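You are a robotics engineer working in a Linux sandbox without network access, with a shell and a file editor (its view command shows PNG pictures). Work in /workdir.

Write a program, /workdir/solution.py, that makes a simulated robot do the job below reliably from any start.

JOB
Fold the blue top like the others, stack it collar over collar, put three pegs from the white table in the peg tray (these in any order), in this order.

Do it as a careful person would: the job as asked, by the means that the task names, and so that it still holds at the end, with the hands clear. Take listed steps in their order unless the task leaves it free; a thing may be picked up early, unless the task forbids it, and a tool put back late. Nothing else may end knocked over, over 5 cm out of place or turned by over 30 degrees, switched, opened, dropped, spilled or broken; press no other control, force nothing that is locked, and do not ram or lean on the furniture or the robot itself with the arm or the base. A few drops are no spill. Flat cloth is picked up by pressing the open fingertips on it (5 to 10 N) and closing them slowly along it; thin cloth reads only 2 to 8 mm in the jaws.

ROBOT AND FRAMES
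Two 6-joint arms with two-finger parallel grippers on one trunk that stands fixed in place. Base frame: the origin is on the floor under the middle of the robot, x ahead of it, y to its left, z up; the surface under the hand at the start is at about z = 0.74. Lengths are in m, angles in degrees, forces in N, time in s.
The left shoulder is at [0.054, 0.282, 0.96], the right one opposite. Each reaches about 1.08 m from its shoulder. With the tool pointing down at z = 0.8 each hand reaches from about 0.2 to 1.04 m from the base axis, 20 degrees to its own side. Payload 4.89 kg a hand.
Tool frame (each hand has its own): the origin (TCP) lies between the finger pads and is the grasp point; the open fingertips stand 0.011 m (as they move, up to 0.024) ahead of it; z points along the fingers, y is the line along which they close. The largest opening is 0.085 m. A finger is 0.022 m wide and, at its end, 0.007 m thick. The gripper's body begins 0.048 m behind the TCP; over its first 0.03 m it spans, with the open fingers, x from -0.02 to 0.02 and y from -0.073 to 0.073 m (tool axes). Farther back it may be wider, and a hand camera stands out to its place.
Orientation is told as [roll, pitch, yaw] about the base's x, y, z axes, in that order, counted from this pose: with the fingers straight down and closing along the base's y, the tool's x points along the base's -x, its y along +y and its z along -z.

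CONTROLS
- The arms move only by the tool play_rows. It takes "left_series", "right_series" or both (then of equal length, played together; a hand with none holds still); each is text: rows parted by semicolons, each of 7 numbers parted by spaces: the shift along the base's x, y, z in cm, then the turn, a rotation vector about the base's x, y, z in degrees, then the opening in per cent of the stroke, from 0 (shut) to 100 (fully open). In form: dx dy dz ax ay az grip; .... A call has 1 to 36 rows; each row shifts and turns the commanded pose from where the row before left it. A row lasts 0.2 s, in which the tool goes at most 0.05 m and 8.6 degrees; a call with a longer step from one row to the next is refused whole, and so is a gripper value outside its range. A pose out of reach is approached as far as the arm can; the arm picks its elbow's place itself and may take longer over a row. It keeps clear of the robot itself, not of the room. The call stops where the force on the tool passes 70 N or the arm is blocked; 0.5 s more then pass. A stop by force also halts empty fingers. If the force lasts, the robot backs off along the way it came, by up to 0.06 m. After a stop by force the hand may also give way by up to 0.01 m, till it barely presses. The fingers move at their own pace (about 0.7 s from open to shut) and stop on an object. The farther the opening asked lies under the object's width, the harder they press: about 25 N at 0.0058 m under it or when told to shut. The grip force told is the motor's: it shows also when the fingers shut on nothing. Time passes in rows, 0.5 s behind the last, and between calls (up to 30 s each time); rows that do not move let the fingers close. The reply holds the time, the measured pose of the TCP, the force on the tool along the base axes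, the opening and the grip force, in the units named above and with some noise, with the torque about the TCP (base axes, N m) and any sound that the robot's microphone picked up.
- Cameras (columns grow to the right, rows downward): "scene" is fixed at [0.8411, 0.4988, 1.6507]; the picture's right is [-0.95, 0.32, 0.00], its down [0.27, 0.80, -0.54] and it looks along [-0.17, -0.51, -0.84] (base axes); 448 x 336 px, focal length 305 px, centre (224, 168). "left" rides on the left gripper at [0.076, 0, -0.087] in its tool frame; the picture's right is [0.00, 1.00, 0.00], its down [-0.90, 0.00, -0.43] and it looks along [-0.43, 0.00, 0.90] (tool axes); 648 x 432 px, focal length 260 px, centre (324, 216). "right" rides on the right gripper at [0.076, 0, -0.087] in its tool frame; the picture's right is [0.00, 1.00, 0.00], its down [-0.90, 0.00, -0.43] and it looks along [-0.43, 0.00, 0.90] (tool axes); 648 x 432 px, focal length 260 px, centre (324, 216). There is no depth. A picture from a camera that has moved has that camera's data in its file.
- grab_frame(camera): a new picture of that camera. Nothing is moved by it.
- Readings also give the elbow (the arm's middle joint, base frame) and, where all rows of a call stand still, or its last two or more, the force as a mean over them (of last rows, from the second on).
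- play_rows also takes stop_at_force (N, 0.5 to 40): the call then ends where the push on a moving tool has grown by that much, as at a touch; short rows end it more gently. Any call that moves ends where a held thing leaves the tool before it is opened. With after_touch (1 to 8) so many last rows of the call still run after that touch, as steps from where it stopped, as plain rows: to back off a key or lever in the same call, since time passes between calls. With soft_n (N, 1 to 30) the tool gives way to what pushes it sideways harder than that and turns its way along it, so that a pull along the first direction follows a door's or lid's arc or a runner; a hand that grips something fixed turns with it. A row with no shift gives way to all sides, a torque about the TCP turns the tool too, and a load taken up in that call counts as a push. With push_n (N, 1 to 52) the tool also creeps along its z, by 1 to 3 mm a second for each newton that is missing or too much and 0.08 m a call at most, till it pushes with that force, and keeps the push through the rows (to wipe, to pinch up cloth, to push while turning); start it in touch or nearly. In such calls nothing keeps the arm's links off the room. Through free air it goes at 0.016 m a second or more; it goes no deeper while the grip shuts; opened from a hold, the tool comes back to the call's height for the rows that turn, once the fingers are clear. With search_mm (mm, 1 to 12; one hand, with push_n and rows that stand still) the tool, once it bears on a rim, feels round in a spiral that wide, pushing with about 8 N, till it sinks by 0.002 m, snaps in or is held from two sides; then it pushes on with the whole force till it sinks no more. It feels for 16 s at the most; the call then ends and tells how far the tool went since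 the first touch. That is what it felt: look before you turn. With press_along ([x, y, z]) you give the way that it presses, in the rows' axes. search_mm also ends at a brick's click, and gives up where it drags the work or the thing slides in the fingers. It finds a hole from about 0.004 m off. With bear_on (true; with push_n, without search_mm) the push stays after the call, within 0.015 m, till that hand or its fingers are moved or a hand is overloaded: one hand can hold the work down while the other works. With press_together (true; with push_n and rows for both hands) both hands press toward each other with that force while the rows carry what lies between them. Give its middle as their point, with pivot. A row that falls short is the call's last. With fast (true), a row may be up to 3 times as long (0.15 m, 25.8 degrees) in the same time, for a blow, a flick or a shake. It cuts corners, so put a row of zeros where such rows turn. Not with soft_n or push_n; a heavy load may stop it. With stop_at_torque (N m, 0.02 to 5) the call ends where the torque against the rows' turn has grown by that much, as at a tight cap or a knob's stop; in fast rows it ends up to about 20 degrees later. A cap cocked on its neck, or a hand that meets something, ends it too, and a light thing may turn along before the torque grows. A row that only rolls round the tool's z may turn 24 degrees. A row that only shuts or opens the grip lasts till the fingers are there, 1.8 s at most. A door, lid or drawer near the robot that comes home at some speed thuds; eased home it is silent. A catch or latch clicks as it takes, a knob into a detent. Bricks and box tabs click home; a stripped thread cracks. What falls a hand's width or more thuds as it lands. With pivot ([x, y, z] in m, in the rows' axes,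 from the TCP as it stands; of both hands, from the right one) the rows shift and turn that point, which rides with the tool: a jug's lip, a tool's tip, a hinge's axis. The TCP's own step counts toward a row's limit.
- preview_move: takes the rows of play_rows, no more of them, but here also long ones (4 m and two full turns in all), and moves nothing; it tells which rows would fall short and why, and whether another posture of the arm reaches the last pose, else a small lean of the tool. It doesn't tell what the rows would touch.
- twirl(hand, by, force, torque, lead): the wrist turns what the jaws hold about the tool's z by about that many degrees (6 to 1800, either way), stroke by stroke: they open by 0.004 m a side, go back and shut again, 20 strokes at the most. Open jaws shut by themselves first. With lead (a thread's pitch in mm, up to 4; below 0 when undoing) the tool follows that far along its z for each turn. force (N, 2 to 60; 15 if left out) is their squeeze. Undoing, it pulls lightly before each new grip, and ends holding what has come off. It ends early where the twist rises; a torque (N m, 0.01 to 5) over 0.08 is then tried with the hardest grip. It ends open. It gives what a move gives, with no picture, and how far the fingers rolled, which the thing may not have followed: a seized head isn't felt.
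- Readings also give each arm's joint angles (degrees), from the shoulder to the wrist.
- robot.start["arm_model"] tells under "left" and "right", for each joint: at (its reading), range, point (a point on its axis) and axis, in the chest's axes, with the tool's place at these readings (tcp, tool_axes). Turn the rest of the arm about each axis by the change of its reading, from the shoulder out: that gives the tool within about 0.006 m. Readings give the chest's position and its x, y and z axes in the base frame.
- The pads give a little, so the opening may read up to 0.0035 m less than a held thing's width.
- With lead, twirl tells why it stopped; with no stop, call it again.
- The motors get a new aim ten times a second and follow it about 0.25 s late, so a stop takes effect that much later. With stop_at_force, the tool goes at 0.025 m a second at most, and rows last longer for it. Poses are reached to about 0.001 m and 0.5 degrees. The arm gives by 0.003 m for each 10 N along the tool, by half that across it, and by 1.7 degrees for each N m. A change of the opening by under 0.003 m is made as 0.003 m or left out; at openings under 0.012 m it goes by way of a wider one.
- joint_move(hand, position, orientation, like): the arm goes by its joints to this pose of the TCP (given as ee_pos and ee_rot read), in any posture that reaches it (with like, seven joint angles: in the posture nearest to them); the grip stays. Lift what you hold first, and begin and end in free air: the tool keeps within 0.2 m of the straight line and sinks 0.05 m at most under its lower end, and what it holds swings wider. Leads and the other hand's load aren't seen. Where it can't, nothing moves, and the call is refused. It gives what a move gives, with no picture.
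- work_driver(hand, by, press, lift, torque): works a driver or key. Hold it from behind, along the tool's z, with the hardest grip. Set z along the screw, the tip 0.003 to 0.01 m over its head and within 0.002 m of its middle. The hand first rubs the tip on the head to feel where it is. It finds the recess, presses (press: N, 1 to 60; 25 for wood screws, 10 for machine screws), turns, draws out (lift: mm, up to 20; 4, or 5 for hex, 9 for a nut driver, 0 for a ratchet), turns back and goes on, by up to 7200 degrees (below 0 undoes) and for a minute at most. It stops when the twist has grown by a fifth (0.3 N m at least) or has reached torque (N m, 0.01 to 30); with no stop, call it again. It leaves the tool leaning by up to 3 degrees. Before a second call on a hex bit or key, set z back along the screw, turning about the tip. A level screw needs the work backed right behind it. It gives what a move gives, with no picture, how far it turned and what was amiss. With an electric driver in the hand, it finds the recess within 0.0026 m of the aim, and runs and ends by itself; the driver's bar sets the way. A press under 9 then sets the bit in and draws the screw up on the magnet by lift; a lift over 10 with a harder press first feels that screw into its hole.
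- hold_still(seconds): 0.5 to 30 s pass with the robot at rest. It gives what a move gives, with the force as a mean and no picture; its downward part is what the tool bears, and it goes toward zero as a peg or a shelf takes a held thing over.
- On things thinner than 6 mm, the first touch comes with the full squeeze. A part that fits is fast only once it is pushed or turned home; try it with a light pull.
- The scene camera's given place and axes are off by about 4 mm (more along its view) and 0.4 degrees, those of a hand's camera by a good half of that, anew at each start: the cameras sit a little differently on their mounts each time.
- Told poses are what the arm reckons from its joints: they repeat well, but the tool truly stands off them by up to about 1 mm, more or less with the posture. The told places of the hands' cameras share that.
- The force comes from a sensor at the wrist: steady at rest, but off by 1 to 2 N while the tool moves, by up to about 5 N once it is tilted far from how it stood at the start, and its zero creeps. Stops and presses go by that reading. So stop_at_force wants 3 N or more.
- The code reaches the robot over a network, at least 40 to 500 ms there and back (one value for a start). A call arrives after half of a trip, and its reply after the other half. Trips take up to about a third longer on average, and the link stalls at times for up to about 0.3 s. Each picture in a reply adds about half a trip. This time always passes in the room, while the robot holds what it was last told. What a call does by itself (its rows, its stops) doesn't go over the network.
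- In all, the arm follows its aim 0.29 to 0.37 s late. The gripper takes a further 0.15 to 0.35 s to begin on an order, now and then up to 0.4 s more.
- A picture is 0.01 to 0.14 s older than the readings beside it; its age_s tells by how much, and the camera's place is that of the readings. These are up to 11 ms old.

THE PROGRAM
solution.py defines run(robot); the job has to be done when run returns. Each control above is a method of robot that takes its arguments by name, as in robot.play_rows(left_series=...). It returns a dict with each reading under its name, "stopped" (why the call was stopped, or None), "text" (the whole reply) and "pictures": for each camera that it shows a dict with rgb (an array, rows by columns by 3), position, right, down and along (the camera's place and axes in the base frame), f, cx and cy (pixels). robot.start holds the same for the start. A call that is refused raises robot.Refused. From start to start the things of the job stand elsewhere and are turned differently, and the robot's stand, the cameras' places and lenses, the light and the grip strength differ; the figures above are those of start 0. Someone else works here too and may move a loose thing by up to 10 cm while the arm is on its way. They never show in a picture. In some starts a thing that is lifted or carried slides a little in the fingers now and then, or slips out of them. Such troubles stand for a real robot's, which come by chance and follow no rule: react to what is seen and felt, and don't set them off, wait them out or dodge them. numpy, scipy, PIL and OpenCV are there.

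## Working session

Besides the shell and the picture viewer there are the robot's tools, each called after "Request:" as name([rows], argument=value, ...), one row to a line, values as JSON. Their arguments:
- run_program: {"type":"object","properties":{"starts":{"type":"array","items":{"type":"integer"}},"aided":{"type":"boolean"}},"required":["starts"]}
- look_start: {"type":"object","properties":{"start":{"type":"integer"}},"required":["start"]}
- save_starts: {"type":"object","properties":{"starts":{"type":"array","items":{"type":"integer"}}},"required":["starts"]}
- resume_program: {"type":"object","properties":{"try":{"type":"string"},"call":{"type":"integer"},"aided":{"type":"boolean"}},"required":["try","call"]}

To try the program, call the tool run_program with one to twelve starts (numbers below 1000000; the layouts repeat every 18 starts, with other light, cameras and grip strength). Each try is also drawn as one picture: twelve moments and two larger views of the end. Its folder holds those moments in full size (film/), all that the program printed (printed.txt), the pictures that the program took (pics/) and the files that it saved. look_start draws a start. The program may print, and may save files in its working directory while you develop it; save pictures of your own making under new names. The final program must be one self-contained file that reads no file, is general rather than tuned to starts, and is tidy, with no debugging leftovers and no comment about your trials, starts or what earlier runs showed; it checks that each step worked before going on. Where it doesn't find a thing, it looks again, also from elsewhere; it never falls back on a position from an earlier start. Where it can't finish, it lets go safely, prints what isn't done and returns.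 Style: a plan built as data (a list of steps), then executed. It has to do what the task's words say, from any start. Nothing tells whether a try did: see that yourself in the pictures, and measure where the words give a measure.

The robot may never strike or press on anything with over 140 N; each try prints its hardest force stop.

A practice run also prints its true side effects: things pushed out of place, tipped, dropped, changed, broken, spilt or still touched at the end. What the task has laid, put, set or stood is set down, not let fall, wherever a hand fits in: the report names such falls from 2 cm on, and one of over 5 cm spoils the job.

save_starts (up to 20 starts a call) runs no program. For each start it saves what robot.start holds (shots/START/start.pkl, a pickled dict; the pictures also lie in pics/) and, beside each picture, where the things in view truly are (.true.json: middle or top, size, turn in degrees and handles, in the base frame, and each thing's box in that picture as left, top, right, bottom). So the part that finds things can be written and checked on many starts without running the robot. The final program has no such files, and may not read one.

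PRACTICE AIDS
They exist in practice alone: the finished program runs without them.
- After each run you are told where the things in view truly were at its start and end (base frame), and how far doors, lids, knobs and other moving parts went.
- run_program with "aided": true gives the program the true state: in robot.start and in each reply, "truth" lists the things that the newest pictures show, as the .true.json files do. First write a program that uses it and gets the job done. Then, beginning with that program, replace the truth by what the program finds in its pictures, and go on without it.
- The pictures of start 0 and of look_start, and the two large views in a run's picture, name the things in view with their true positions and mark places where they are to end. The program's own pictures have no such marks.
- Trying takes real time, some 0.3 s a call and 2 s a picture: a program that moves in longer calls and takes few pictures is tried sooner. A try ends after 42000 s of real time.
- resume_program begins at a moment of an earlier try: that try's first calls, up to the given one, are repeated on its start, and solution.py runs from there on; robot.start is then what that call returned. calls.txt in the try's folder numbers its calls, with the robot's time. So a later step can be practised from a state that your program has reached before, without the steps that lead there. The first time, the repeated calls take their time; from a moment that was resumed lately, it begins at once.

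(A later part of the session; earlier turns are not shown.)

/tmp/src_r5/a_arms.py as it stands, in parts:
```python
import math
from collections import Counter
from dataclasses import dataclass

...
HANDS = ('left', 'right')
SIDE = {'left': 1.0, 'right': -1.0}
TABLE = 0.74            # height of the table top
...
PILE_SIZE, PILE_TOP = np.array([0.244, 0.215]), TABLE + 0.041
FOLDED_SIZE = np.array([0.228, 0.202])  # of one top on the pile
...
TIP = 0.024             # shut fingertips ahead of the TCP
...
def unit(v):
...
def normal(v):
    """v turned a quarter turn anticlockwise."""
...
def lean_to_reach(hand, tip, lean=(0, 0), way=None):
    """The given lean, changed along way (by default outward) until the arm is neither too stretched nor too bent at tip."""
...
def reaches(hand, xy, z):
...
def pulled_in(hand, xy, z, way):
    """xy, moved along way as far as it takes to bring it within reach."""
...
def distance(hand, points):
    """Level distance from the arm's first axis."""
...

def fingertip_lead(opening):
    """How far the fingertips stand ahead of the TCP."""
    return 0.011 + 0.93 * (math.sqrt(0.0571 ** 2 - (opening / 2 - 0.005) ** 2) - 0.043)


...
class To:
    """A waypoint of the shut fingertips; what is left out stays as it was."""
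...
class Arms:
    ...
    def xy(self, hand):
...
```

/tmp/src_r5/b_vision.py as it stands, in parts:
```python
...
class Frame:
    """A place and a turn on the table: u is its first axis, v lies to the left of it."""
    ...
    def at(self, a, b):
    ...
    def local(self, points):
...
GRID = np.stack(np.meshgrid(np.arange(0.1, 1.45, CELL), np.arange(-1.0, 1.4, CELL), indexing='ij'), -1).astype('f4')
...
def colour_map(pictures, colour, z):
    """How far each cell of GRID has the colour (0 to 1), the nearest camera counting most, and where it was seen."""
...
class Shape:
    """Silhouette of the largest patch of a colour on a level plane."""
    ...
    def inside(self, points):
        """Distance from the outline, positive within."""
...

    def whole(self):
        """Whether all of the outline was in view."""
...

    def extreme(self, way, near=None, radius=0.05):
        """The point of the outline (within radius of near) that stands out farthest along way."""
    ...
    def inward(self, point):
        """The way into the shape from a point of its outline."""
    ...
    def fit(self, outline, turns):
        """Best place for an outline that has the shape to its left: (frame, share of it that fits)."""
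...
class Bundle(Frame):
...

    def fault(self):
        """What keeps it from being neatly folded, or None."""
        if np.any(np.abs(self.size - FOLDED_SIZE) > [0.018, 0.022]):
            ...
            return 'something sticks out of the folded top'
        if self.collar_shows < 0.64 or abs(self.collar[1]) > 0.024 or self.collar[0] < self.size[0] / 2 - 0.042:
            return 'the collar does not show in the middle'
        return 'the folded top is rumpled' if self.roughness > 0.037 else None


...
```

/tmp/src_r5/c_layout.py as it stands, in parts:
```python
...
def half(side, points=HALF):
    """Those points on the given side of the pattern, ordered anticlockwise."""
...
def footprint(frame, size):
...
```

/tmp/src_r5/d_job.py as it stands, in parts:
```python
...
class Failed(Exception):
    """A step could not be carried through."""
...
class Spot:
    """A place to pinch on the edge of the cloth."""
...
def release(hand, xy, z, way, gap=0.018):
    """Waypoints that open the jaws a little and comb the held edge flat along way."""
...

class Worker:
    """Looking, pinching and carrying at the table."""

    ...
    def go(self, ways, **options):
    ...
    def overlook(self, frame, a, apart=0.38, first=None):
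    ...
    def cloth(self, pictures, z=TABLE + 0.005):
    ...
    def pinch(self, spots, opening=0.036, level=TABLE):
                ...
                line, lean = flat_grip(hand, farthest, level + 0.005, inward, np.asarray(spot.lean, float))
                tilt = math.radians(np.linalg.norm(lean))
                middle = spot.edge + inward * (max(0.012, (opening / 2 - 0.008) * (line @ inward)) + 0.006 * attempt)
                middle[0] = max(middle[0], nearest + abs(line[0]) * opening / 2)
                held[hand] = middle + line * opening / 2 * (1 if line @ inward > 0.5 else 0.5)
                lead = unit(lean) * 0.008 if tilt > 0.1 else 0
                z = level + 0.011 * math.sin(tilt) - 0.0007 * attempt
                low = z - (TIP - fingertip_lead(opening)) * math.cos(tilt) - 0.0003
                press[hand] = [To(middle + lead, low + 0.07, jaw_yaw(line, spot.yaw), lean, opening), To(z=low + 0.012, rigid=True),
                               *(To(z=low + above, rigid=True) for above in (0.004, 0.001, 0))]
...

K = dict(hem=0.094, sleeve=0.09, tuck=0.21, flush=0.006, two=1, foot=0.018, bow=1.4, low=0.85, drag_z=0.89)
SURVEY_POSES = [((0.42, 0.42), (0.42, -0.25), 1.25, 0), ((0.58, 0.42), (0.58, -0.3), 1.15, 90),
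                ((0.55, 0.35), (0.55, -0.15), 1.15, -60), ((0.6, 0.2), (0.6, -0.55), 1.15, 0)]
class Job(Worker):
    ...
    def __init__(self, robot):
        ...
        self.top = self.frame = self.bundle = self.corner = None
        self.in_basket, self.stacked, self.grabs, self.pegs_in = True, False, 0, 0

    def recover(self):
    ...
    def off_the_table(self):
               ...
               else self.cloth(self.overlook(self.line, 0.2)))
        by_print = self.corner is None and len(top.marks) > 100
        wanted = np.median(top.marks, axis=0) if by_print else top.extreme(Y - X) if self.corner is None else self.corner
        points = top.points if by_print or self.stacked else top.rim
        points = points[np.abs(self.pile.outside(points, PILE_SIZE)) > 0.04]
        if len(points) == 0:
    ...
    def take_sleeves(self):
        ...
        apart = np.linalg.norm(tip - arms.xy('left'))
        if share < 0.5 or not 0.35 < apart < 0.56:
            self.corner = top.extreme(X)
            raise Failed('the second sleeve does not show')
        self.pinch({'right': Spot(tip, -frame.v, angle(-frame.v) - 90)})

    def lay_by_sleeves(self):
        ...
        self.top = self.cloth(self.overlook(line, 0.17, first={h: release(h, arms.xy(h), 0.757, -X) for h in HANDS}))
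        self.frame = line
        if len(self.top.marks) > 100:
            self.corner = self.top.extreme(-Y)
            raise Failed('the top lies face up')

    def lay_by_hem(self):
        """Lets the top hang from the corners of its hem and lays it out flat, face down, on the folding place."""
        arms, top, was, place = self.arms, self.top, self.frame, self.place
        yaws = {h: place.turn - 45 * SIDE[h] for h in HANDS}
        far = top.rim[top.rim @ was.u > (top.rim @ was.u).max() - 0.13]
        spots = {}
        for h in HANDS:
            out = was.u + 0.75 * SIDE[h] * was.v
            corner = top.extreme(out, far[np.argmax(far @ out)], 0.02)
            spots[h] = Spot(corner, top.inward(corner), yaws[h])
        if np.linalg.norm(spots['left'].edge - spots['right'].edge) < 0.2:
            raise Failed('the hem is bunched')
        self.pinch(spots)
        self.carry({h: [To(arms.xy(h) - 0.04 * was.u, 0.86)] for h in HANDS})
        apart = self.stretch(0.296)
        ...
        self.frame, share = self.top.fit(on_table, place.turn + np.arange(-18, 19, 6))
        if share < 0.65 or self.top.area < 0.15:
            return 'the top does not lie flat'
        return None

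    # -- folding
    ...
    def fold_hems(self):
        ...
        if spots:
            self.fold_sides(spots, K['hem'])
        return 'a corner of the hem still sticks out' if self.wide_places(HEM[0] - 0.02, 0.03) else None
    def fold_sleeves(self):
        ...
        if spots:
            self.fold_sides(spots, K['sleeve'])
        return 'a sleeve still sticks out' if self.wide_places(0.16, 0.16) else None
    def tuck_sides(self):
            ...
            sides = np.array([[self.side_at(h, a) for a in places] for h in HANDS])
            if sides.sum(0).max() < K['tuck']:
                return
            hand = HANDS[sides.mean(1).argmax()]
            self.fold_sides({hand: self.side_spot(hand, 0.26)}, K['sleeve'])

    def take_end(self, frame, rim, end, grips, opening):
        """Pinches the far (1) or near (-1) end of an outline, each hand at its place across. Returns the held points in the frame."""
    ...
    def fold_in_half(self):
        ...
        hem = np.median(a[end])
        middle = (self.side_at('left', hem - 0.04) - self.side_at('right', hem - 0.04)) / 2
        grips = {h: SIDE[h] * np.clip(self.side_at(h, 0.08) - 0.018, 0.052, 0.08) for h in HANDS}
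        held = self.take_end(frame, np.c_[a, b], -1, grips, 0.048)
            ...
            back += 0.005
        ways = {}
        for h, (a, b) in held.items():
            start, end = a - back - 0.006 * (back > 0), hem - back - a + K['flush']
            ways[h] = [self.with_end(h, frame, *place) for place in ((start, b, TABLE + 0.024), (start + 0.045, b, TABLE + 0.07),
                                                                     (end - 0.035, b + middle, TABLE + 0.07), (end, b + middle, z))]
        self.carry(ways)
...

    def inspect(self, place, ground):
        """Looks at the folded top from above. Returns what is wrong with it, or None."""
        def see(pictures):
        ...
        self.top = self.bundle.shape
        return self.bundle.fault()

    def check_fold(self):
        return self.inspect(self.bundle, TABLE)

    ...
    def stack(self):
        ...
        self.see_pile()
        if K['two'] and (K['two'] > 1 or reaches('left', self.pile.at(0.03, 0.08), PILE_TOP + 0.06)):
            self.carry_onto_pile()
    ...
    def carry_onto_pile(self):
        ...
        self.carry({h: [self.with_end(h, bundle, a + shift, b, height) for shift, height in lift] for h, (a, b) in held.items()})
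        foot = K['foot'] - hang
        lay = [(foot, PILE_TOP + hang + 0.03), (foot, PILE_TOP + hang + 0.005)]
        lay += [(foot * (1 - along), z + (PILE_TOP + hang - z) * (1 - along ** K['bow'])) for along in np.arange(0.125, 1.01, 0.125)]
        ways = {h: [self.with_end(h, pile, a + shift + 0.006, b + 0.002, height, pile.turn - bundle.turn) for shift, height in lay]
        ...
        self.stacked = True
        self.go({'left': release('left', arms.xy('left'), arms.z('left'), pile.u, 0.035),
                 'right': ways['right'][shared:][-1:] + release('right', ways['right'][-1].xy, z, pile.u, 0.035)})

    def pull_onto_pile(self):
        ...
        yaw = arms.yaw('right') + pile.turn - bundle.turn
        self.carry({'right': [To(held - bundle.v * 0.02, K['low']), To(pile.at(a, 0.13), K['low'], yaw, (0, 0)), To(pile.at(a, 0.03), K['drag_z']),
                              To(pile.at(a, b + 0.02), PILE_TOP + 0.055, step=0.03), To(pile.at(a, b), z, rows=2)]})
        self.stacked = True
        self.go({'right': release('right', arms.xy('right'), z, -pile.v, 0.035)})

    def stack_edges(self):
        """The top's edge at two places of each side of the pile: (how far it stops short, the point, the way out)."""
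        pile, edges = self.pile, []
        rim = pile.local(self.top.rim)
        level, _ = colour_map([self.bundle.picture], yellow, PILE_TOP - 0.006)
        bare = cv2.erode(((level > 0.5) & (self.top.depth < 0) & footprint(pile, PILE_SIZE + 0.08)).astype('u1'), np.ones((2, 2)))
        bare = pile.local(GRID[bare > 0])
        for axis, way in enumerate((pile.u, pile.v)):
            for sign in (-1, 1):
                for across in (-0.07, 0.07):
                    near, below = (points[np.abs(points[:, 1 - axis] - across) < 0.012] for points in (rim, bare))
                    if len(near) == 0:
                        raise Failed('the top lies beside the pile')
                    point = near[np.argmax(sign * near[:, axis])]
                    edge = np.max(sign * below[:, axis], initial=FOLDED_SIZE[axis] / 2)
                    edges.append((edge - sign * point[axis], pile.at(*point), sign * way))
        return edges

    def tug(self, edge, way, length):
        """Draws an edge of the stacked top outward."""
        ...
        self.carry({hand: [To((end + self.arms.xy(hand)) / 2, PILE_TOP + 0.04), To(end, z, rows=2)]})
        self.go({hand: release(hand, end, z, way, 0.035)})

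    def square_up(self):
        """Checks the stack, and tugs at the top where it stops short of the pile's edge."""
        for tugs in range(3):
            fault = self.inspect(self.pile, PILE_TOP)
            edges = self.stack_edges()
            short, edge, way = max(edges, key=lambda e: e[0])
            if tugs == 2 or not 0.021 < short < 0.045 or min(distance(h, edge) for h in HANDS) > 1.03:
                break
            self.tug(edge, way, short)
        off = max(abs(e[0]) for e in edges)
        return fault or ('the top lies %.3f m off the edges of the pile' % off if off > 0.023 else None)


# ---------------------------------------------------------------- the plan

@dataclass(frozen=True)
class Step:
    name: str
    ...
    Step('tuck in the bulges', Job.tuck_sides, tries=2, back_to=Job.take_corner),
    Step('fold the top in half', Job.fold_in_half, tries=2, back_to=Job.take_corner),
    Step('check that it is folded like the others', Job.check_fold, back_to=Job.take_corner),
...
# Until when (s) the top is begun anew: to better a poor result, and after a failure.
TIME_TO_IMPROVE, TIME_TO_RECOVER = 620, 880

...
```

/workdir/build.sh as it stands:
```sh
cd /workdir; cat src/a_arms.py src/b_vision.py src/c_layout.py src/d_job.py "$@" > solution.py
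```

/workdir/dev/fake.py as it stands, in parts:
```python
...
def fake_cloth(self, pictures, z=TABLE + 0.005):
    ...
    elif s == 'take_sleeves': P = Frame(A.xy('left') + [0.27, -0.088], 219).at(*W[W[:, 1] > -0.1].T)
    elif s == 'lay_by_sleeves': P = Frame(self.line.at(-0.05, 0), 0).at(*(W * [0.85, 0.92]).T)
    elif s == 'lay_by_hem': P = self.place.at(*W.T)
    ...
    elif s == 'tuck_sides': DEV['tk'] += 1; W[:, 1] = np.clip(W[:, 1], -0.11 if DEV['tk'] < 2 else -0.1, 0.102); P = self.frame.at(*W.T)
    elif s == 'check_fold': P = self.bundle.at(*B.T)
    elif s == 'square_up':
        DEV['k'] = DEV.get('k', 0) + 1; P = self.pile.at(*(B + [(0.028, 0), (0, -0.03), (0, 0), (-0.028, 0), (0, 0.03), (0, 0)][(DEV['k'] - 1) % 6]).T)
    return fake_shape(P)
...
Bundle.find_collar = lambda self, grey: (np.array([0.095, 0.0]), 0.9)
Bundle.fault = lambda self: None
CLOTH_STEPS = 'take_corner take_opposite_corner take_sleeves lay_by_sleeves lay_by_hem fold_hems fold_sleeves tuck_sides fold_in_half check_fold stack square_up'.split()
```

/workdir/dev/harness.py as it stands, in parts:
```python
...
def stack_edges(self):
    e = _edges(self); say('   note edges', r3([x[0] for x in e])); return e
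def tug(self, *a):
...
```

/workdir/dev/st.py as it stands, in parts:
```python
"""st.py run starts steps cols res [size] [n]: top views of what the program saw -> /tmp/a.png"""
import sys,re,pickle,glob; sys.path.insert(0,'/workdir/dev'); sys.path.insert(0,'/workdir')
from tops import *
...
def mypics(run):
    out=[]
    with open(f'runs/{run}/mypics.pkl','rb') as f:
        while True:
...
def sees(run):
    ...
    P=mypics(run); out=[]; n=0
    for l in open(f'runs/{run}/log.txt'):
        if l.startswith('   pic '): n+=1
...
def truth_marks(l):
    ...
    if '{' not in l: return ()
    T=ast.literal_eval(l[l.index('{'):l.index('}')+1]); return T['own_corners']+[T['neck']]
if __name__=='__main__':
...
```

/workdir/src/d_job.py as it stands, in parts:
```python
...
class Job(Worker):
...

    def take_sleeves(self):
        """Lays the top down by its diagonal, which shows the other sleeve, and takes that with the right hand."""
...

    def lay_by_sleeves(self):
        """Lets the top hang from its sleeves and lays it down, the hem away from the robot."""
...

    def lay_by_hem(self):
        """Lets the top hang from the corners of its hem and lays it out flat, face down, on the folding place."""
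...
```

```bash
cd /workdir; sh build.sh; cat > /tmp/ts.py <<'EOF'
import sys,re,glob,ast; sys.path.insert(0,'/workdir/dev'); sys.path.insert(0,'/workdir')
from st import *
for d in sorted(glob.glob('runs/01[678]_start*')):
    if not glob.glob(d+'/mypics.pkl'): continue
    L=open(d+'/log.txt').read().splitlines(); row=''
    for st,z,P,l in sees(d[5:]):
        if st not in ('take_sleeves','lay_by_sleeves','lay_by_hem') or '{' not in l: continue
        i=L.index('   '+l); T=ast.literal_eval(l[l.index('{'):l.index('}')+1]); C=np.array(T['own_corners'])[:,:2]
        top=S.Shape([full(p) for p in P],S.blue,z)
        if st=='take_sleeves':
            left=np.array([ast.literal_eval(m) for x in L[:i] for m in re.findall(r'\| l (\[.*?\])',x)][-1][:2])
            f,share=top.fit(S.half(1,S.FLANK),range(180,270,8)); tip=top.extreme(f.v,f.at(*S.CUFF_TOP),0.06)
            if row: print(row)
            row='%-13s S share %.2f turn %3d apart %.2f marks %3d area %.3f errL %3d errR %3d'%(d[5:],share,f.turn%360,np.linalg.norm(tip-left),len(top.marks),top.area,1000*np.linalg.norm(C[2:]-left,axis=1).min(),1000*np.linalg.norm(C[2:]-tip,axis=1).min())
        elif st=='lay_by_sleeves':
            far=top.rim[top.rim[:,0]>top.rim[:,0].max()-0.13]; cs=[]
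            for s in (1,-1):
                out=np.array([1,0.75*s]); cs.append(top.extreme(out,far[np.argmax(far@out)],0.02))
            bow=top.inside(np.linspace(cs[0],cs[1],9))
            row+=' | L area %.3f marks %3d hem %.3f bow %3d %3d err %3d'%(top.area,len(top.marks),np.linalg.norm(cs[0]-cs[1]),1000*bow.min(),1000*bow.max(),1000*max(np.linalg.norm(C[:2]-c,axis=1).min() for c in cs))
        else:
            f,share=top.fit(S.WHOLE,np.arange(-30,19,6)); f2,s2=top.fit(S.BELOW_SHOULDERS,np.arange(-30,19,6))
            row+=' | H %.2f %.2f area %.3f marks %d'%(share,s2,top.area,len(top.marks))
    print(row)
EOF
python3 /tmp/ts.py | sed 's/_start/ /'
```

```text
016 20   S share 0.97 turn 219 apart 0.51 marks 166 area 0.130 errL  17 errR  11 | L area 0.134 marks   0 hem 0.324 bow   0   7 err   4 | H 0.85 0.78 area 0.174 marks 0
016 21   S share 0.99 turn 221 apart 0.50 marks 198 area 0.118 errL  17 errR  10 | L area 0.129 marks   0 hem 0.324 bow   0   3 err   7 | H 0.80 0.72 area 0.170 marks 0
016 26   S share 0.97 turn 220 apart 0.50 marks 191 area 0.122 errL  10 errR   9 | L area 0.127 marks   0 hem 0.329 bow   2   3 err   6 | H 0.78 0.75 area 0.174 marks 0
016 27   S share 0.99 turn 219 apart 0.51 marks 173 area 0.129 errL  13 errR   8 | L area 0.129 marks   0 hem 0.331 bow   2   6 err   7 | H 0.79 0.73 area 0.170 marks 0
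016 29   S share 0.97 turn 223 apart 0.50 marks 225 area 0.122 errL  13 errR  15 | L area 0.126 marks   0 hem 0.324 bow   2   5 err   4 | H 0.84 0.76 area 0.174 marks 0
016 31   S share 1.00 turn 218 apart 0.50 marks 144 area 0.121 errL   4 errR   5 | L area 0.126 marks   0 hem 0.324 bow  -2   3 err   8 | H 0.68 0.73 area 0.174 marks 0
016 36   S share 1.00 turn 221 apart 0.47 marks 229 area 0.132 errL  49 errR  10 | L area 0.119 marks   0 hem 0.319 bow  -1   3 err  11 | H 0.81 0.74 area 0.169 marks 0
016 40   S share 0.99 turn 235 apart 0.44 marks 222 area 0.134 errL  38 errR   9 | L area 0.120 marks   0 hem 0.320 bow   2  10 err   7 | H 0.79 0.71 area 0.166 marks 0
016 41   S share 0.99 turn 222 apart 0.50 marks 255 area 0.123 errL  12 errR   9 | L area 0.128 marks   0 hem 0.326 bow   2   6 err   6 | H 0.85 0.77 area 0.174 marks 0
016 42   S share 0.66 turn 232 apart 0.47 marks 266 area 0.143 errL   7 errR  49 | L area 0.118 marks   0 hem 0.325 bow   0  10 err   6
016 46   S share 0.96 turn 220 apart 0.50 marks 175 area 0.122 errL  10 errR  12 | L area 0.127 marks   0 hem 0.325 bow   2  13 err  12
016 50   S share 0.92 turn 219 apart 0.47 marks 215 area 0.133 errL  42 errR  10 | L area 0.119 marks   0 hem 0.333 bow  -1   3 err   3 | H 0.75 0.78 area 0.174 marks 0
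017 235  S share 1.00 turn 221 apart 0.48 marks 261 area 0.127 errL  32 errR  10 | L area 0.125 marks   0 hem 0.314 bow   1   6 err  12 | H 0.80 0.76 area 0.173 marks 0
017 43   S share 0.94 turn 221 apart 0.50 marks 240 area 0.129 errL   6 errR  10 | L area 0.128 marks   0 hem 0.330 bow   2   7 err   5
017 47   S share 0.99 turn 221 apart 0.51 marks 200 area 0.126 errL  11 errR  16 | L area 0.128 marks   0 hem 0.328 bow   2   7 err   8 | H 0.79 0.73 area 0.177 marks 0
017 48   S share 1.00 turn 224 apart 0.49 marks 171 area 0.126 errL  25 errR  13 | L area 0.129 marks   0 hem 0.345 bow   2   8 err   4 | H 0.75 0.72 area 0.172 marks 0
017 51   S share 0.98 turn 220 apart 0.51 marks 185 area 0.125 errL  19 errR  12 | L area 0.131 marks   0 hem 0.334 bow   2   7 err   8 | H 0.79 0.73 area 0.176 marks 0
017 52   S share 0.96 turn 218 apart 0.49 marks 146 area 0.117 errL  13 errR  24 | L area 0.124 marks   0 hem 0.330 bow   2   8 err   9 | H 0.74 0.70 area 0.169 marks 0
017 53   S share 0.96 turn 223 apart 0.50 marks 204 area 0.127 errL  15 errR  14 | L area 0.131 marks   0 hem 0.338 bow   2   5 err   4 | H 0.80 0.78 area 0.176 marks 0
017 54   S share 0.99 turn 220 apart 0.51 marks 150 area 0.124 errL  11 errR  11 | L area 0.131 marks   0 hem 0.326 bow  -1   3 err   4 | H 0.75 0.77 area 0.177 marks 0
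017 59   S share 1.00 turn 224 apart 0.51 marks 242 area 0.137 errL   2 errR  11 | L area 0.130 marks   0 hem 0.324 bow  -1   6 err   7 | H 0.75 0.77 area 0.174 marks 0
017 60   S share 0.99 turn 220 apart 0.49 marks 111 area 0.123 errL  18 errR  12 | L area 0.131 marks   0 hem 0.328 bow   2   9 err   3
017 64   S share 0.64 turn 242 apart 0.37 marks 333 area 0.107 errL  79 errR   5 | L area 0.131 marks   0 hem 0.332 bow   2  20 err  12
017 68   S share 0.90 turn 221 apart 0.50 marks 236 area 0.123 errL  20 errR   7 | L area 0.126 marks   0 hem 0.308 bow   2   7 err  24 | H 0.78 0.89 area 0.169 marks 0
018 252  S share 0.97 turn 225 apart 0.51 marks 254 area 0.136 errL   3 errR  14 | L area 0.131 marks   0 hem 0.330 bow   2   7 err   9 | H 0.76 0.79 area 0.176 marks 0
018 252  S share 0.73 turn 240 apart 0.40 marks 277 area 0.104 errL  86 errR  11 | L area 0.135 marks   0 hem 0.332 bow   2  31 err  51
018 254  S share 1.00 turn 220 apart 0.50 marks 220 area 0.127 errL   5 errR   9 | L area 0.129 marks   0 hem 0.334 bow  -2   5 err   2 | H 0.83 0.73 area 0.173 marks 0
018 254  S share 0.69 turn 217 apart 0.48 marks 272 area 0.141 errL 172 errR 312 | L area 0.096 marks   0 hem 0.378 bow -14  11 err 379
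018 255  S share 0.50 turn 255 apart 0.32 marks   0 area 0.072 errL   7 errR 143
018 255  S share 0.56 turn 250 apart 0.26 marks   0 area 0.086 errL 244 errR  34
018 255  S share 0.74 turn 227 apart 0.35 marks 239 area 0.100 errL 114 errR 243 | L area 0.105 marks   0 hem 0.242 bow   2  14 err 273 | H 0.49 0.52 area 0.159 marks 0
018 255  S share 0.53 turn 188 apart 0.47 marks   0 area 0.119 errL 383 errR 239
018 257  S share 1.00 turn 224 apart 0.50 marks 254 area 0.136 errL  11 errR  11 | L area 0.129 marks   0 hem 0.326 bow   2   6 err   8 | H 0.79 0.75 area 0.172 marks 0
018 257  S share 0.76 turn 227 apart 0.42 marks 208 area 0.110 errL   1 errR   6 | L area 0.119 marks   0 hem 0.331 bow   2   7 err   4 | H 0.78 0.72 area 0.172 marks 0
018 258  S share 0.95 turn 222 apart 0.50 marks 217 area 0.128 errL  14 errR  17 | L area 0.131 marks   0 hem 0.326 bow   1   8 err   7 | H 0.82 0.76 area 0.173 marks 0
018 258  S share 0.93 turn 213 apart 0.49 marks 222 area 0.115 errL  16 errR  16
018 259  S share 0.90 turn 217 apart 0.51 marks 150 area 0.124 errL   9 errR   5 | L area 0.130 marks   0 hem 0.327 bow   0   3 err  11 | H 0.72 0.71 area 0.173 marks 0
018 259  S share 0.89 turn 210 apart 0.48 marks   0 area 0.117 errL   8 errR   6 | L area 0.123 marks   0 hem 0.328 bow   0   5 err   4
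018 261  S share 1.00 turn 218 apart 0.50 marks 225 area 0.124 errL  13 errR  11 | L area 0.129 marks   0 hem 0.327 bow   2   6 err   5 | H 0.78 0.73 area 0.170 marks 0
018 261  S share 0.99 turn 215 apart 0.50 marks 158 area 0.118 errL  13 errR  11 | L area 0.127 marks   0 hem 0.329 bow   2   7 err   9 | H 0.81 0.72 area 0.170 marks 0
018 262  S share 0.99 turn 218 apart 0.51 marks 168 area 0.126 errL  15 errR  12 | L area 0.131 marks   0 hem 0.335 bow   2   5 err   6 | H 0.77 0.76 area 0.174 marks 0
018 262  S share 0.97 turn 213 apart 0.50 marks 231 area 0.112 errL  18 errR  10 | L area 0.131 marks   0 hem 0.332 bow   0   7 err   3 | H 0.77 0.73 area 0.175 marks 0
018 263  S share 1.00 turn 218 apart 0.50 marks 175 area 0.128 errL   1 errR  13 | L area 0.129 marks   0 hem 0.336 bow   1   6 err  11 | H 0.75 0.74 area 0.174 marks 0
018 263  S share 0.63 turn 227 apart 0.34 marks 215 area 0.097 errL  51 errR  65
018 265  S share 0.92 turn 222 apart 0.50 marks 173 area 0.126 errL  26 errR  10 | L area 0.130 marks   0 hem 0.331 bow   2   8 err   5 | H 0.82 0.75 area 0.170 marks 0
018 265  S share 0.89 turn 225 apart 0.50 marks 202 area 0.136 errL  14 errR  10
018 266  S share 0.92 turn 219 apart 0.51 marks 220 area 0.121 errL   5 errR  13 | L area 0.129 marks   0 hem 0.324 bow   2   4 err  12 | H 0.66 0.82 area 0.164 marks 0
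018 266  S share 0.47 turn 271 apart 0.36 marks   0 area 0.087 errL   9 errR 304
018 268  S share 0.96 turn 218 apart 0.51 marks 197 area 0.119 errL  14 errR  10 | L area 0.127 marks   0 hem 0.320 bow   2   8 err  15 | H 0.83 0.74 area 0.172 marks 0
018 268  S share 0.65 turn 236 apart 0.36 marks 328 area 0.092 errL 102 errR   9 | L area 0.131 marks   0 hem 0.331 bow   2   5 err   8
```

```bash
cd /workdir; python3 - <<'EOF'
import re
def sub(path, pairs):
    s=open(path).read()
    for a,b in pairs:
        assert s.count(a)==1,(s.count(a),a)
        s=s.replace(a,b)
    open(path,'w').write(s)
sub('src/a_arms.py',[
('import math\nfrom collections import Counter\n','''"""Folds the blue top, stacks it on the pile and puts three pegs in the tray.

The top is shaken out by letting it hang from one corner after another, laid face down, folded
(sides, sleeves, in half) and carried onto the pile. The hands' cameras check each stage, and a
poor result is taken up again. PLAN, at the end, lists the steps.
"""
import math
'''),
('''def fingertip_lead(opening):
    """How far the fingertips stand ahead of the TCP."""
    return 0.011 + 0.93 * (math.sqrt(0.0571 ** 2 - (opening / 2 - 0.005) ** 2) - 0.043)
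''','''def touching(level, opening, lean):
    """Height of the waypoint at which the fingertips, so far open, just touch a surface."""
    lead = 0.011 + 0.93 * (math.sqrt(0.0571 ** 2 - (opening / 2 - 0.005) ** 2) - 0.043)
    tilt = math.radians(np.linalg.norm(lean))
    return level + 0.011 * math.sin(tilt) - (TIP - lead) * math.cos(tilt)
'''),
])
sub('src/b_vision.py',[
('''    def fault(self):
        """What keeps it from being neatly folded, or None."""''','''    def fault(self, slack):
        """What keeps it from being neatly folded, or None; slack (m) is allowed for what handling may yet even out."""'''),
('''        if self.collar_shows < 0.64 or abs(self.collar[1]) > 0.024 or self.collar[0] < self.size[0] / 2 - 0.042:''',
 '''        off_middle, off_end = abs(self.collar[1]), self.size[0] / 2 - self.collar[0]
        if self.collar_shows < 0.64 - 14 * slack or off_middle > 0.024 + slack or off_end > 0.04 + slack:'''),
('self.roughness > 0.037 else','self.roughness > 0.04 + slack else'),
('''    def whole(self):''','''    def shows_print(self):
        return len(self.marks) > 60

    def whole(self):'''),
])
sub('src/d_job.py',[
('''class Worker:''','''def release_on_pile(hand, xy, z, way):
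    """The same on the pile; a leaning hand keeps higher, or its lower finger would drag the top along."""
    lean = lean_to_reach(hand, [*xy + way * 0.04, z])
    return release(hand, xy, z + 0.03 * math.sin(math.radians(abs(lean @ way))), way, 0.035)


class Worker:'''),
('''                tilt = math.radians(np.linalg.norm(lean))
''',''),
('''                lead = unit(lean) * 0.008 if tilt > 0.1 else 0
                z = level + 0.011 * math.sin(tilt) - 0.0007 * attempt
                low = z - (TIP - fingertip_lead(opening)) * math.cos(tilt) - 0.0003
''','''                lead = unit(lean) * 0.008 if np.linalg.norm(lean) > 5.7 else 0
                low, z = touching(level - 0.0003 - 0.0007 * attempt, opening, lean), touching(level + 0.0001 - 0.0007 * attempt, 0, lean)
'''),
('''K = dict(hem=0.094, sleeve=0.09, tuck=0.21, flush=0.006, two=1, foot=0.018, bow=1.4, low=0.85, drag_z=0.89)
''','''HEM_LINE, SLEEVE_LINE = 0.092, 0.09     # the side folds, from the top's middle
WIDEST = 0.212                          # that the top may be once its sides are in
'''),
('''        self.in_basket, self.stacked, self.grabs, self.pegs_in = True, False, 0, 0
''','''        self.in_basket, self.stacked = True, False
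        self.grabs = self.tangles = self.pegs_in = 0
'''),
('''        by_print = self.corner is None and len(top.marks) > 100
        wanted = np.median(top.marks, axis=0) if by_print else top.extreme(Y - X) if self.corner is None else self.corner
        points = top.points if by_print or self.stacked else top.rim
''','''        by_print = self.corner is None and top.shows_print()
        wanted = np.median(top.marks, axis=0) + 0.03 * Y if by_print else top.extreme(Y - X) if self.corner is None else self.corner
        points = top.points if by_print or self.stacked else top.rim
'''),
('''        if share < 0.5 or not 0.35 < apart < 0.56:
            self.corner = top.extreme(X)
            raise Failed('the second sleeve does not show')
''','''        if not top.shows_print():
            self.tangles += 1
            self.corner = tip if share > 0.8 else top.extreme(Y if self.tangles % 3 else -Y)
            raise Failed('the front of the top does not show')
        if share < 0.58 or not 0.33 < apart < 0.56:
            raise Failed('the second sleeve does not show')
'''),
('''        self.frame = line
        if len(self.top.marks) > 100:
            self.corner = self.top.extreme(-Y)
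            raise Failed('the top lies face up')
''','''        hem = np.linspace(*self.hem_corners(), 9)
        if self.top.area < 0.112 or not 0.29 < np.linalg.norm(hem[0] - hem[-1]) < 0.36 or self.top.inside(hem).max() > 0.025:
            return 'the hem does not lie open'
        return None

    def hem_corners(self):
        """The left and the right corner of the top's far end."""
        far = self.top.rim[self.top.rim[:, 0] > self.top.rim[:, 0].max() - 0.13]
        return [self.top.extreme(out, far[np.argmax(far @ out)], 0.02) for out in (X + 0.75 * Y, X - 0.75 * Y)]
'''),
('''        arms, top, was, place = self.arms, self.top, self.frame, self.place
        yaws = {h: place.turn - 45 * SIDE[h] for h in HANDS}
        far = top.rim[top.rim @ was.u > (top.rim @ was.u).max() - 0.13]
        spots = {}
        for h in HANDS:
            out = was.u + 0.75 * SIDE[h] * was.v
            corner = top.extreme(out, far[np.argmax(far @ out)], 0.02)
            spots[h] = Spot(corner, top.inward(corner), yaws[h])
''','''        arms, place = self.arms, self.place
        yaws = {h: place.turn - 45 * SIDE[h] for h in HANDS}
        spots = {h: Spot(corner, self.top.inward(corner), yaws[h]) for h, corner in zip(HANDS, self.hem_corners())}
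'''),
('arms.xy(h) - 0.04 * was.u, 0.86','arms.xy(h) - 0.04 * X, 0.86'),
('''        if share < 0.65 or self.top.area < 0.15:
            return 'the top does not lie flat'
        return None
''','''        if self.top.shows_print():
            self.corner = self.top.extreme(-X - Y)
            raise Failed('the top lies face up')
        narrowest = min(self.side_at('left', a) + self.side_at('right', a) for a in (0.28, 0.36, 0.44))
        return 'the top does not lie flat' if share < 0.6 or narrowest < 0.3 else None
'''),
("self.fold_sides(spots, K['hem'])","self.fold_sides(spots, HEM_LINE)"),
("self.fold_sides(spots, K['sleeve'])","self.fold_sides(spots, SLEEVE_LINE)"),
("K['tuck']","WIDEST"),
("0.26)}, K['sleeve'])","0.26)}, SLEEVE_LINE)"),
('''    def take_end(self''','''    def draw_onto_table(self):
        """Where the shoulders hang over the table's edge, slides the top outward under the open fingertips."""
        frame, overhang = self.frame, self.edge - self.frame.origin[0]
        if overhang < 0.025:
            return None
        hand = min(HANDS, key=lambda h: distance(h, frame.at(0.4, 0)))
        end = pulled_in(hand, frame.at(0.39 + overhang, 0), TABLE, -frame.u)
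        start, hem = end - frame.u * (overhang + 0.012), self.outline()[0].max()
        lean = lean_to_reach(hand, [*end, TABLE], way=frame.u)
        z = touching(TABLE + 0.0007, 0.07, lean)
        self.make_way(hand, start)
        self.go({hand: [To(z=z + 0.06, yaw=frame.turn, lean=lean, jaws=0.07), *(To(z=z + above, rigid=True) for above in (0.012, 0.004, 0)),
                        To(end, step=0.012, rigid=True), To(z=z + 0.06, rows=3, rigid=True)]})
        self.top = self.cloth(self.overlook(frame, 0.27))
        self.frame = Frame(frame.at(self.outline()[0].max() - hem, 0), frame.turn)
        return 'the shoulders hang over the edge' if self.edge - self.frame.origin[0] > 0.04 else None

    def take_end(self'''),
('''        middle = (self.side_at('left', hem - 0.04) - self.side_at('right', hem - 0.04)) / 2
''','''        middle = np.mean([SIDE[h] * self.side_at(h, hem - a) for h in HANDS for a in (0.04, 0.1, 0.16)])
'''),
('''        ways = {}
        for h, (a, b) in held.items():
            start, end = a - back - 0.006 * (back > 0), hem - back - a + K['flush']
''','''        stretched = max(0.0, distance('right', frame.at(hem - back, -0.08)) - 0.98)
        ways, across = {}, middle - 0.005 - 0.2 * stretched     # the collar drifts left, the more so the more that hand leans
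        for h, (a, b) in held.items():
            start, end = a - back - 0.006 * (back > 0), hem - back - a + 0.006
'''),
('(end - 0.035, b + middle, TABLE + 0.07), (end, b + middle, z))]','(end - 0.035, b + across, TABLE + 0.07), (end, b + across, z))]'),
('def inspect(self, place, ground):','def inspect(self, place, ground, slack=0.0):'),
('return self.bundle.fault()','return self.bundle.fault(slack)'),
('return self.inspect(self.bundle, TABLE)','return self.inspect(self.bundle, TABLE, slack=0.01)'),
("if K['two'] and (K['two'] > 1 or reaches('left', self.pile.at(0.03, 0.08), PILE_TOP + 0.06)):","if reaches('left', self.pile.at(0.03, 0.08), PILE_TOP + 0.06):"),
("K['foot']","0.018"),("K['bow']","1.4"),
('''        self.go({'left': release('left', arms.xy('left'), arms.z('left'), pile.u, 0.035),
                 'right': ways['right'][shared:][-1:] + release('right', ways['right'][-1].xy, z, pile.u, 0.035)})''',
'''        self.go({'left': release('left', arms.xy('left'), arms.z('left'), pile.u, 0.035),
                 'right': ways['right'][shared:][-1:] + release_on_pile('right', ways['right'][-1].xy, z, pile.u)})'''),
("To(held - bundle.v * 0.02, K['low']), To(pile.at(a, 0.13), K['low'], yaw, (0, 0)), To(pile.at(a, 0.03), K['drag_z']),","To(held - bundle.v * 0.02, 0.85), To(pile.at(a, 0.13), 0.85, yaw, (0, 0)), To(pile.at(a, 0.03), 0.89),"),
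("release('right', arms.xy('right'), z, -pile.v, 0.035)","release_on_pile('right', arms.xy('right'), z, -pile.v)"),
("release(hand, end, z, way, 0.035)","release_on_pile(hand, end, z, way)"),
('''    Step('fold the top in half',''','''    Step('draw the shoulders onto the table', Job.draw_onto_table, tries=2),
    Step('fold the top in half','''),
('620, 880','620, 760'),
])
s=open('src/d_job.py').read()
i,j=s.index('    def stack_edges(self):'),s.index('    def tug(self')
s=s[:i]+'''    def stack_edges(self):
        """For each side of the pile: the way out, two points of the top's edge, and how far they stop short of the pile's."""
        pile, sides = self.pile, []
        rim = pile.local(self.top.rim)
        level, _ = colour_map([self.bundle.picture], yellow, PILE_TOP - 0.006)
        bare = cv2.erode(((level > 0.5) & (self.top.depth < 0) & footprint(pile, PILE_SIZE + 0.08)).astype('u1'), np.ones((2, 2)))
        bare = pile.local(GRID[bare > 0])
        for out in (-X, X, -Y, Y):
            points, shorts = [], []
            for across in (-0.07, 0.07):
                near, below = (p[np.abs(p @ normal(out) - across) < 0.012] for p in (rim, bare))
                if len(near) == 0:
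                    raise Failed('the top lies beside the pile')
                points.append(pile.at(*near[np.argmax(near @ out)]))
                shorts.append(np.max(below @ out, initial=abs(FOLDED_SIZE @ out) / 2) - np.max(near @ out))
            sides.append((pile.at(*out) - pile.origin, np.array(points), np.array(shorts)))
        return sides

'''+s[j:]
i,j=s.index('        for tugs in range(3):'),s.index('\n\n# ---------------------------------------------------------------- the plan')
s=s[:i]+'''        for tugs in range(3):
            fault = self.inspect(self.pile, PILE_TOP)
            sides = self.stack_edges()
            way, points, shorts = max(sides, key=lambda side: side[2].max() + side[2].mean())
            if tugs == 2 or shorts.max() > 0.065 or (shorts.max() < 0.025 and shorts.mean() < 0.02):
                break
            edge = points[shorts > 0.018].mean(0)
            if min(distance(h, edge) for h in HANDS) > 1.03:
                break
            self.tug(edge, way, shorts[shorts > 0.018].mean())
        shorts = np.array([side[2] for side in sides])
        if shorts.max() > 0.026 or shorts.min() < -0.023 or shorts.mean(1).max() > 0.022:
            return 'the top lies %.3f m off the edges of the pile' % np.abs(shorts).max()
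        return fault
'''+s[j:]
open('src/d_job.py','w').write(s)
sub('dev/harness.py',[("def inspect(self, place, ground):\n    c = _inspect(self, place, ground)","def inspect(self, place, ground, slack=0.0):\n    c = _inspect(self, place, ground, slack)"),("r3([x[0] for x in e])","r3([x[2] for x in e])")])
sub('dev/fake.py',[("Bundle.fault = lambda self: None","Bundle.fault = lambda self, slack: None\nShape.shows_print = lambda self: len(self.marks) > 60 or DEV['step'] == 'take_sleeves'"),
("    elif s == 'check_fold'","    elif s == 'draw_onto_table': W[:, 1] = np.clip(W[:, 1], -0.1, 0.102); P = self.frame.at(*(W + [0.065, 0]).T)\n    elif s == 'check_fold'"),
("(W * [0.85, 0.92])","(W * [0.85, 0.96])"),("(0.028, 0), (0, -0.03), (0, 0), (-0.028, 0), (0, 0.03)","(0.04, 0), (0, -0.03), (0, 0), (-0.028, 0), (0, 0.03)")])
EOF
grep -n "K\[\|Counter\|fingertip_lead" src/*.py; sed -i "/K.update/d" dev/mk.py; sh build.sh dev/harness.py dev/fake.py dev/mk.py; (timeout 570 python3 dev/m2.py 0 5 6 2 > /tmp/m0.txt 2>&1 &) ; timeout 570 python3 dev/m2.py 14 10 11 17 1 > /tmp/m1.txt 2>&1; sleep 10;  cat /tmp/m0.txt /tmp/m1.txt | grep -v LAYOUT | cut -c1-230; awk '/STEP draw_onto/{n++} n==1' /tmp/mk/14/log.txt | head -16 | cut -c1-200;  awk '/STEP stack/{n++} n==1' /tmp/mk/5/log.txt | head -36 | cut -c1-200
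```

```text
0 t 729 pics 90
5 t 692 pics 86
    park_pegs    BAD call 5 {'near': (np.float64(0.05), 'upper', 'knuckle', 12, array([0.48, 0.68, 1.1 ]), array([0.32, 0.26, 0.95]))}
6 t 719 pics 85
2 t 706 pics 84
14 t 718 pics 92
    fold_in_half    BAD call 53 {'near': (np.float64(0.046), 'upper', 'w1', 0, array([0.43, 0.57, 0.79]), array([0.37, 0.41, 0.79]))}
    fold_in_half    BAD call 109 {'near': (np.float64(0.046), 'upper', 'w1', 0, array([0.43, 0.57, 0.79]), array([0.37, 0.41, 0.79]))}
    fold_in_half    BAD call 148 {'near': (np.float64(0.046), 'upper', 'w1', 0, array([0.43, 0.57, 0.79]), array([0.37, 0.41, 0.79]))}
10 t 689 pics 84
11 t 715 pics 87
17 t 698 pics 86
1 t 681 pics 83
STEP draw_onto_table
   mv t=196.6 wall=14 | r [0.7, -0.338, 1.08, 45.0, 0.0, 0.0] F[0.0, 0.0, 0.0] w0.0850 | l [0.968, 0.082, 0.95, -90.0, 21.0, -5.0] F[0.0, 0.0, 0.0] w0.0850 
   mv t=202.0 wall=14 | l [1.04, 0.081, 0.801, -0.0, 35.0, -0.0] F[0.0, 0.0, 0.0] w0.0700 
   mv t=205.6 wall=14 | l [0.86, 0.272, 1.13, -90.0, 6.0, -0.0] F[0.0, 0.0, 0.0] w0.0850 | r [0.86, -0.108, 1.13, 90.0, 14.0, 3.0] F[0.0, 0.0, 0.0] w0.0850 
   pic 31 left draw_onto_table
   pic 32 right draw_onto_table
DONE draw_onto_table  ([0.656, 0.082], -0.0)
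STEP fold_in_half
   mv t=211.0 wall=14 | l [0.708, 0.154, 0.758, -90.0, -0.0, -12.0] F[0.0, 0.0, 0.0] w0.0000 | r [0.71, 0.01, 0.758, 90.0, 0.0, 12.0] F[0.0, 0.0, 0.0] w0.0000 
   mv t=215.0 wall=14 | l [0.898, 0.162, 0.778, -90.0, -0.0, -12.0] F[0.0, 0.0, 0.0] w0.0000 | r [0.896, -0.006, 0.778, 90.0, 1.0, 12.0] F[0.0, 0.0, 0.0] w0.0000 
   mv t=217.4 wall=14 | l [0.938, 0.162, 0.848, -90.0, 2.0, -12.0] F[0.0, 0.0, 0.0] w0.0240 | r [0.936, -0.006, 0.848, 90.0, 11.0, 15.0] F[0.0, 0.0, 0.0] w0.0240 
DONE fold_in_half  ([0.656, 0.082], -0.0)
STEP check_fold
   mv t=220.4 wall=14 | l [0.819, 0.086, 1.04, -14.0, 0.0, 0.0] F[0.0, 0.0, 0.0] w0.0850 | r [0.7, -0.337, 1.08, 45.0, 0.0, 0.0] F[0.0, 0.0, 0.0] w0.0850 
   pic 33 left check_fold
   note bundle ([0.829, 0.083], -0.0) size [0.231, 0.21] fill 1.01 stick -0.000 collar 0.90 [0.095, 0.0] rough 0.000 pile ([0.973, -0.248], 8.0) None
STEP stack
   mv t=212.0 wall=15 | r [0.838, -0.215, 1.08, 5.0, 0.0, 0.0] F[0.0, 0.0, 0.0] w0.0850 | l [0.7, 0.3, 1.08, -45.0, 0.0, 0.0] F[0.0, 0.0, 0.0] w0.0850 
   pic 32 right stack
   mv t=214.8 wall=16 | l [0.893, 0.265, 0.95, -90.0, 0.0, 0.0] F[0.0, 0.0, 0.0] w0.0850 | r [0.845, -0.049, 0.95, 90.0, 0.0, 0.0] F[0.0, 0.0, 0.0] w0.0850 
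   mv t=219.4 wall=16 | l [0.868, 0.177, 0.756, -90.0, 0.0, -12.0] F[0.0, 0.0, 0.0] w0.0000 | r [0.87, 0.053, 0.76, 90.0, -0.0, 34.0] F[0.0, 0.0, 0.0] w0.0000 
   mv t=221.8 wall=16 | l [0.731, 0.189, 0.982, -90.0, 0.0, -12.0] F[0.0, 0.0, 0.0] w0.0000 | r [0.733, 0.041, 0.982, 90.0, -0.0, 12.0] F[0.0, 0.0, 0.0] w0.0000 
   mv t=225.8 wall=16 | l [0.987, -0.128, 0.832, -88.0, 41.0, -29.0] F[0.0, 0.0, 0.0] w0.0000 | r [0.995, -0.275, 0.832, 92.0, 9.0, 12.0] F[0.0, 0.0, 0.0] w0.0000 
   mv t=228.8 wall=16 | l [1.009, -0.118, 0.902, -88.0, 50.0, -33.0] F[0.0, 0.0, 0.0] w0.0350 | r [1.054, -0.273, 0.889, 92.0, 25.0, 12.0] F[0.0, 0.0, 0.0] w0.0350 
DONE stack  ([0.56, 0.114], 0.0)
STEP square_up
   mv t=232.0 wall=16 | r [0.839, -0.215, 1.081, 5.0, 0.0, 0.0] F[0.0, 0.0, 0.0] w0.0850 | l [0.7, 0.3, 1.08, -45.0, 0.0, 0.0] F[0.0, 0.0, 0.0] w0.0850 
   pic 33 right square_up
   note bundle ([0.988, -0.203], 2.0) size [0.23, 0.212] fill 1.00 stick 0.000 collar 0.90 [0.095, 0.0] rough 0.000 pile ([0.948, -0.205], 2.0) None
   note edges [[0.038, 0.039], [-0.041, -0.04], [-0.004, -0.004], [-0.006, -0.005]]
   note tug [0.873, -0.206] [-0.999, -0.035] 0.039
   mv t=233.4 wall=16 | l [0.7, 0.3, 1.08, -45.0, 0.0, 0.0] F[0.0, 0.0, 0.0] w0.0850 | r [0.873, -0.206, 0.95, 5.0, 0.0, 0.0] F[0.0, 0.0, 0.0] w0.0850 
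   mv t=239.2 wall=16 | r [0.909, -0.205, 0.797, 92.0, -0.0, 0.0] F[0.0, 0.0, 0.0] w0.0000 
   mv t=240.4 wall=16 | r [0.87, -0.206, 0.803, 92.0, -0.0, 0.0] F[0.0, 0.0, 0.0] w0.0000 
   mv t=242.8 wall=16 | r [0.83, -0.207, 0.873, 92.0, -0.0, 0.0] F[0.0, 0.0, 0.0] w0.0350 
   mv t=245.8 wall=16 | r [0.839, -0.215, 1.081, 5.0, 0.0, 0.0] F[0.0, 0.0, 0.0] w0.0850 | l [0.7, 0.3, 1.08, -45.0, 0.0, 0.0] F[0.0, 0.0, 0.0] w0.0850 
   pic 34 right square_up
   note bundle ([0.95, -0.235], 2.0) size [0.23, 0.212] fill 1.00 stick 0.000 collar 0.90 [0.095, 0.0] rough 0.000 pile ([0.948, -0.205], 2.0) None
   note edges [[-0.0, 0.001], [-0.002, 0.0], [-0.034, -0.035], [0.026, 0.025]]
   note tug [0.934, -0.13] [-0.035, 0.999] 0.026
   mv t=247.4 wall=17 | l [0.7, 0.3, 1.08, -45.0, 0.0, 0.0] F[0.0, 0.0, 0.0] w0.0850 | r [0.934, -0.13, 0.95, 5.0, 11.0, 2.0] F[0.0, 0.0, 0.0] w0.0850 
   mv t=251.6 wall=17 | r [0.935, -0.166, 0.798, 2.0, 4.0, 0.0] F[0.0, 0.0, 0.0] w0.0000 
   mv t=252.8 wall=17 | r [0.934, -0.14, 0.803, 2.0, 4.0, 0.0] F[0.0, 0.0, 0.0] w0.0000 
   mv t=255.2 wall=17 | r [0.933, -0.101, 0.874, 2.0, 9.0, 1.0] F[0.0, 0.0, 0.0] w0.0350 
   mv t=257.0 wall=17 | r [0.839, -0.215, 1.081, 5.0, 0.0, 0.0] F[0.0, 0.0, 0.0] w0.0850 | l [0.7, 0.3, 1.08, -45.0, 0.0, 0.0] F[0.0, 0.0, 0.0] w0.0850 
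   pic 35 right square_up
   note bundle ([0.948, -0.205], 2.0) size [0.23, 0.212] fill 1.00 stick 0.000 collar 0.90 [0.095, 0.0] rough 0.000 pile ([0.948, -0.205], 2.0) None
   note edges [[-0.002, -0.001], [-0.001, -0.0], [-0.004, -0.005], [-0.004, -0.005]]
DONE square_up  ([0.56, 0.114], 0.0)
STEP take_corner
   mv t=258.2 wall=17 | r [0.799, -0.219, 1.15, 5.0, 0.0, 0.0] F[0.0, 0.0, 0.0] w0.0850 | l [0.7, 0.3, 1.08, -45.0, 0.0, 0.0] F[0.0, 0.0, 0.0] w0.0850 
   pic 36 right take_corner
```

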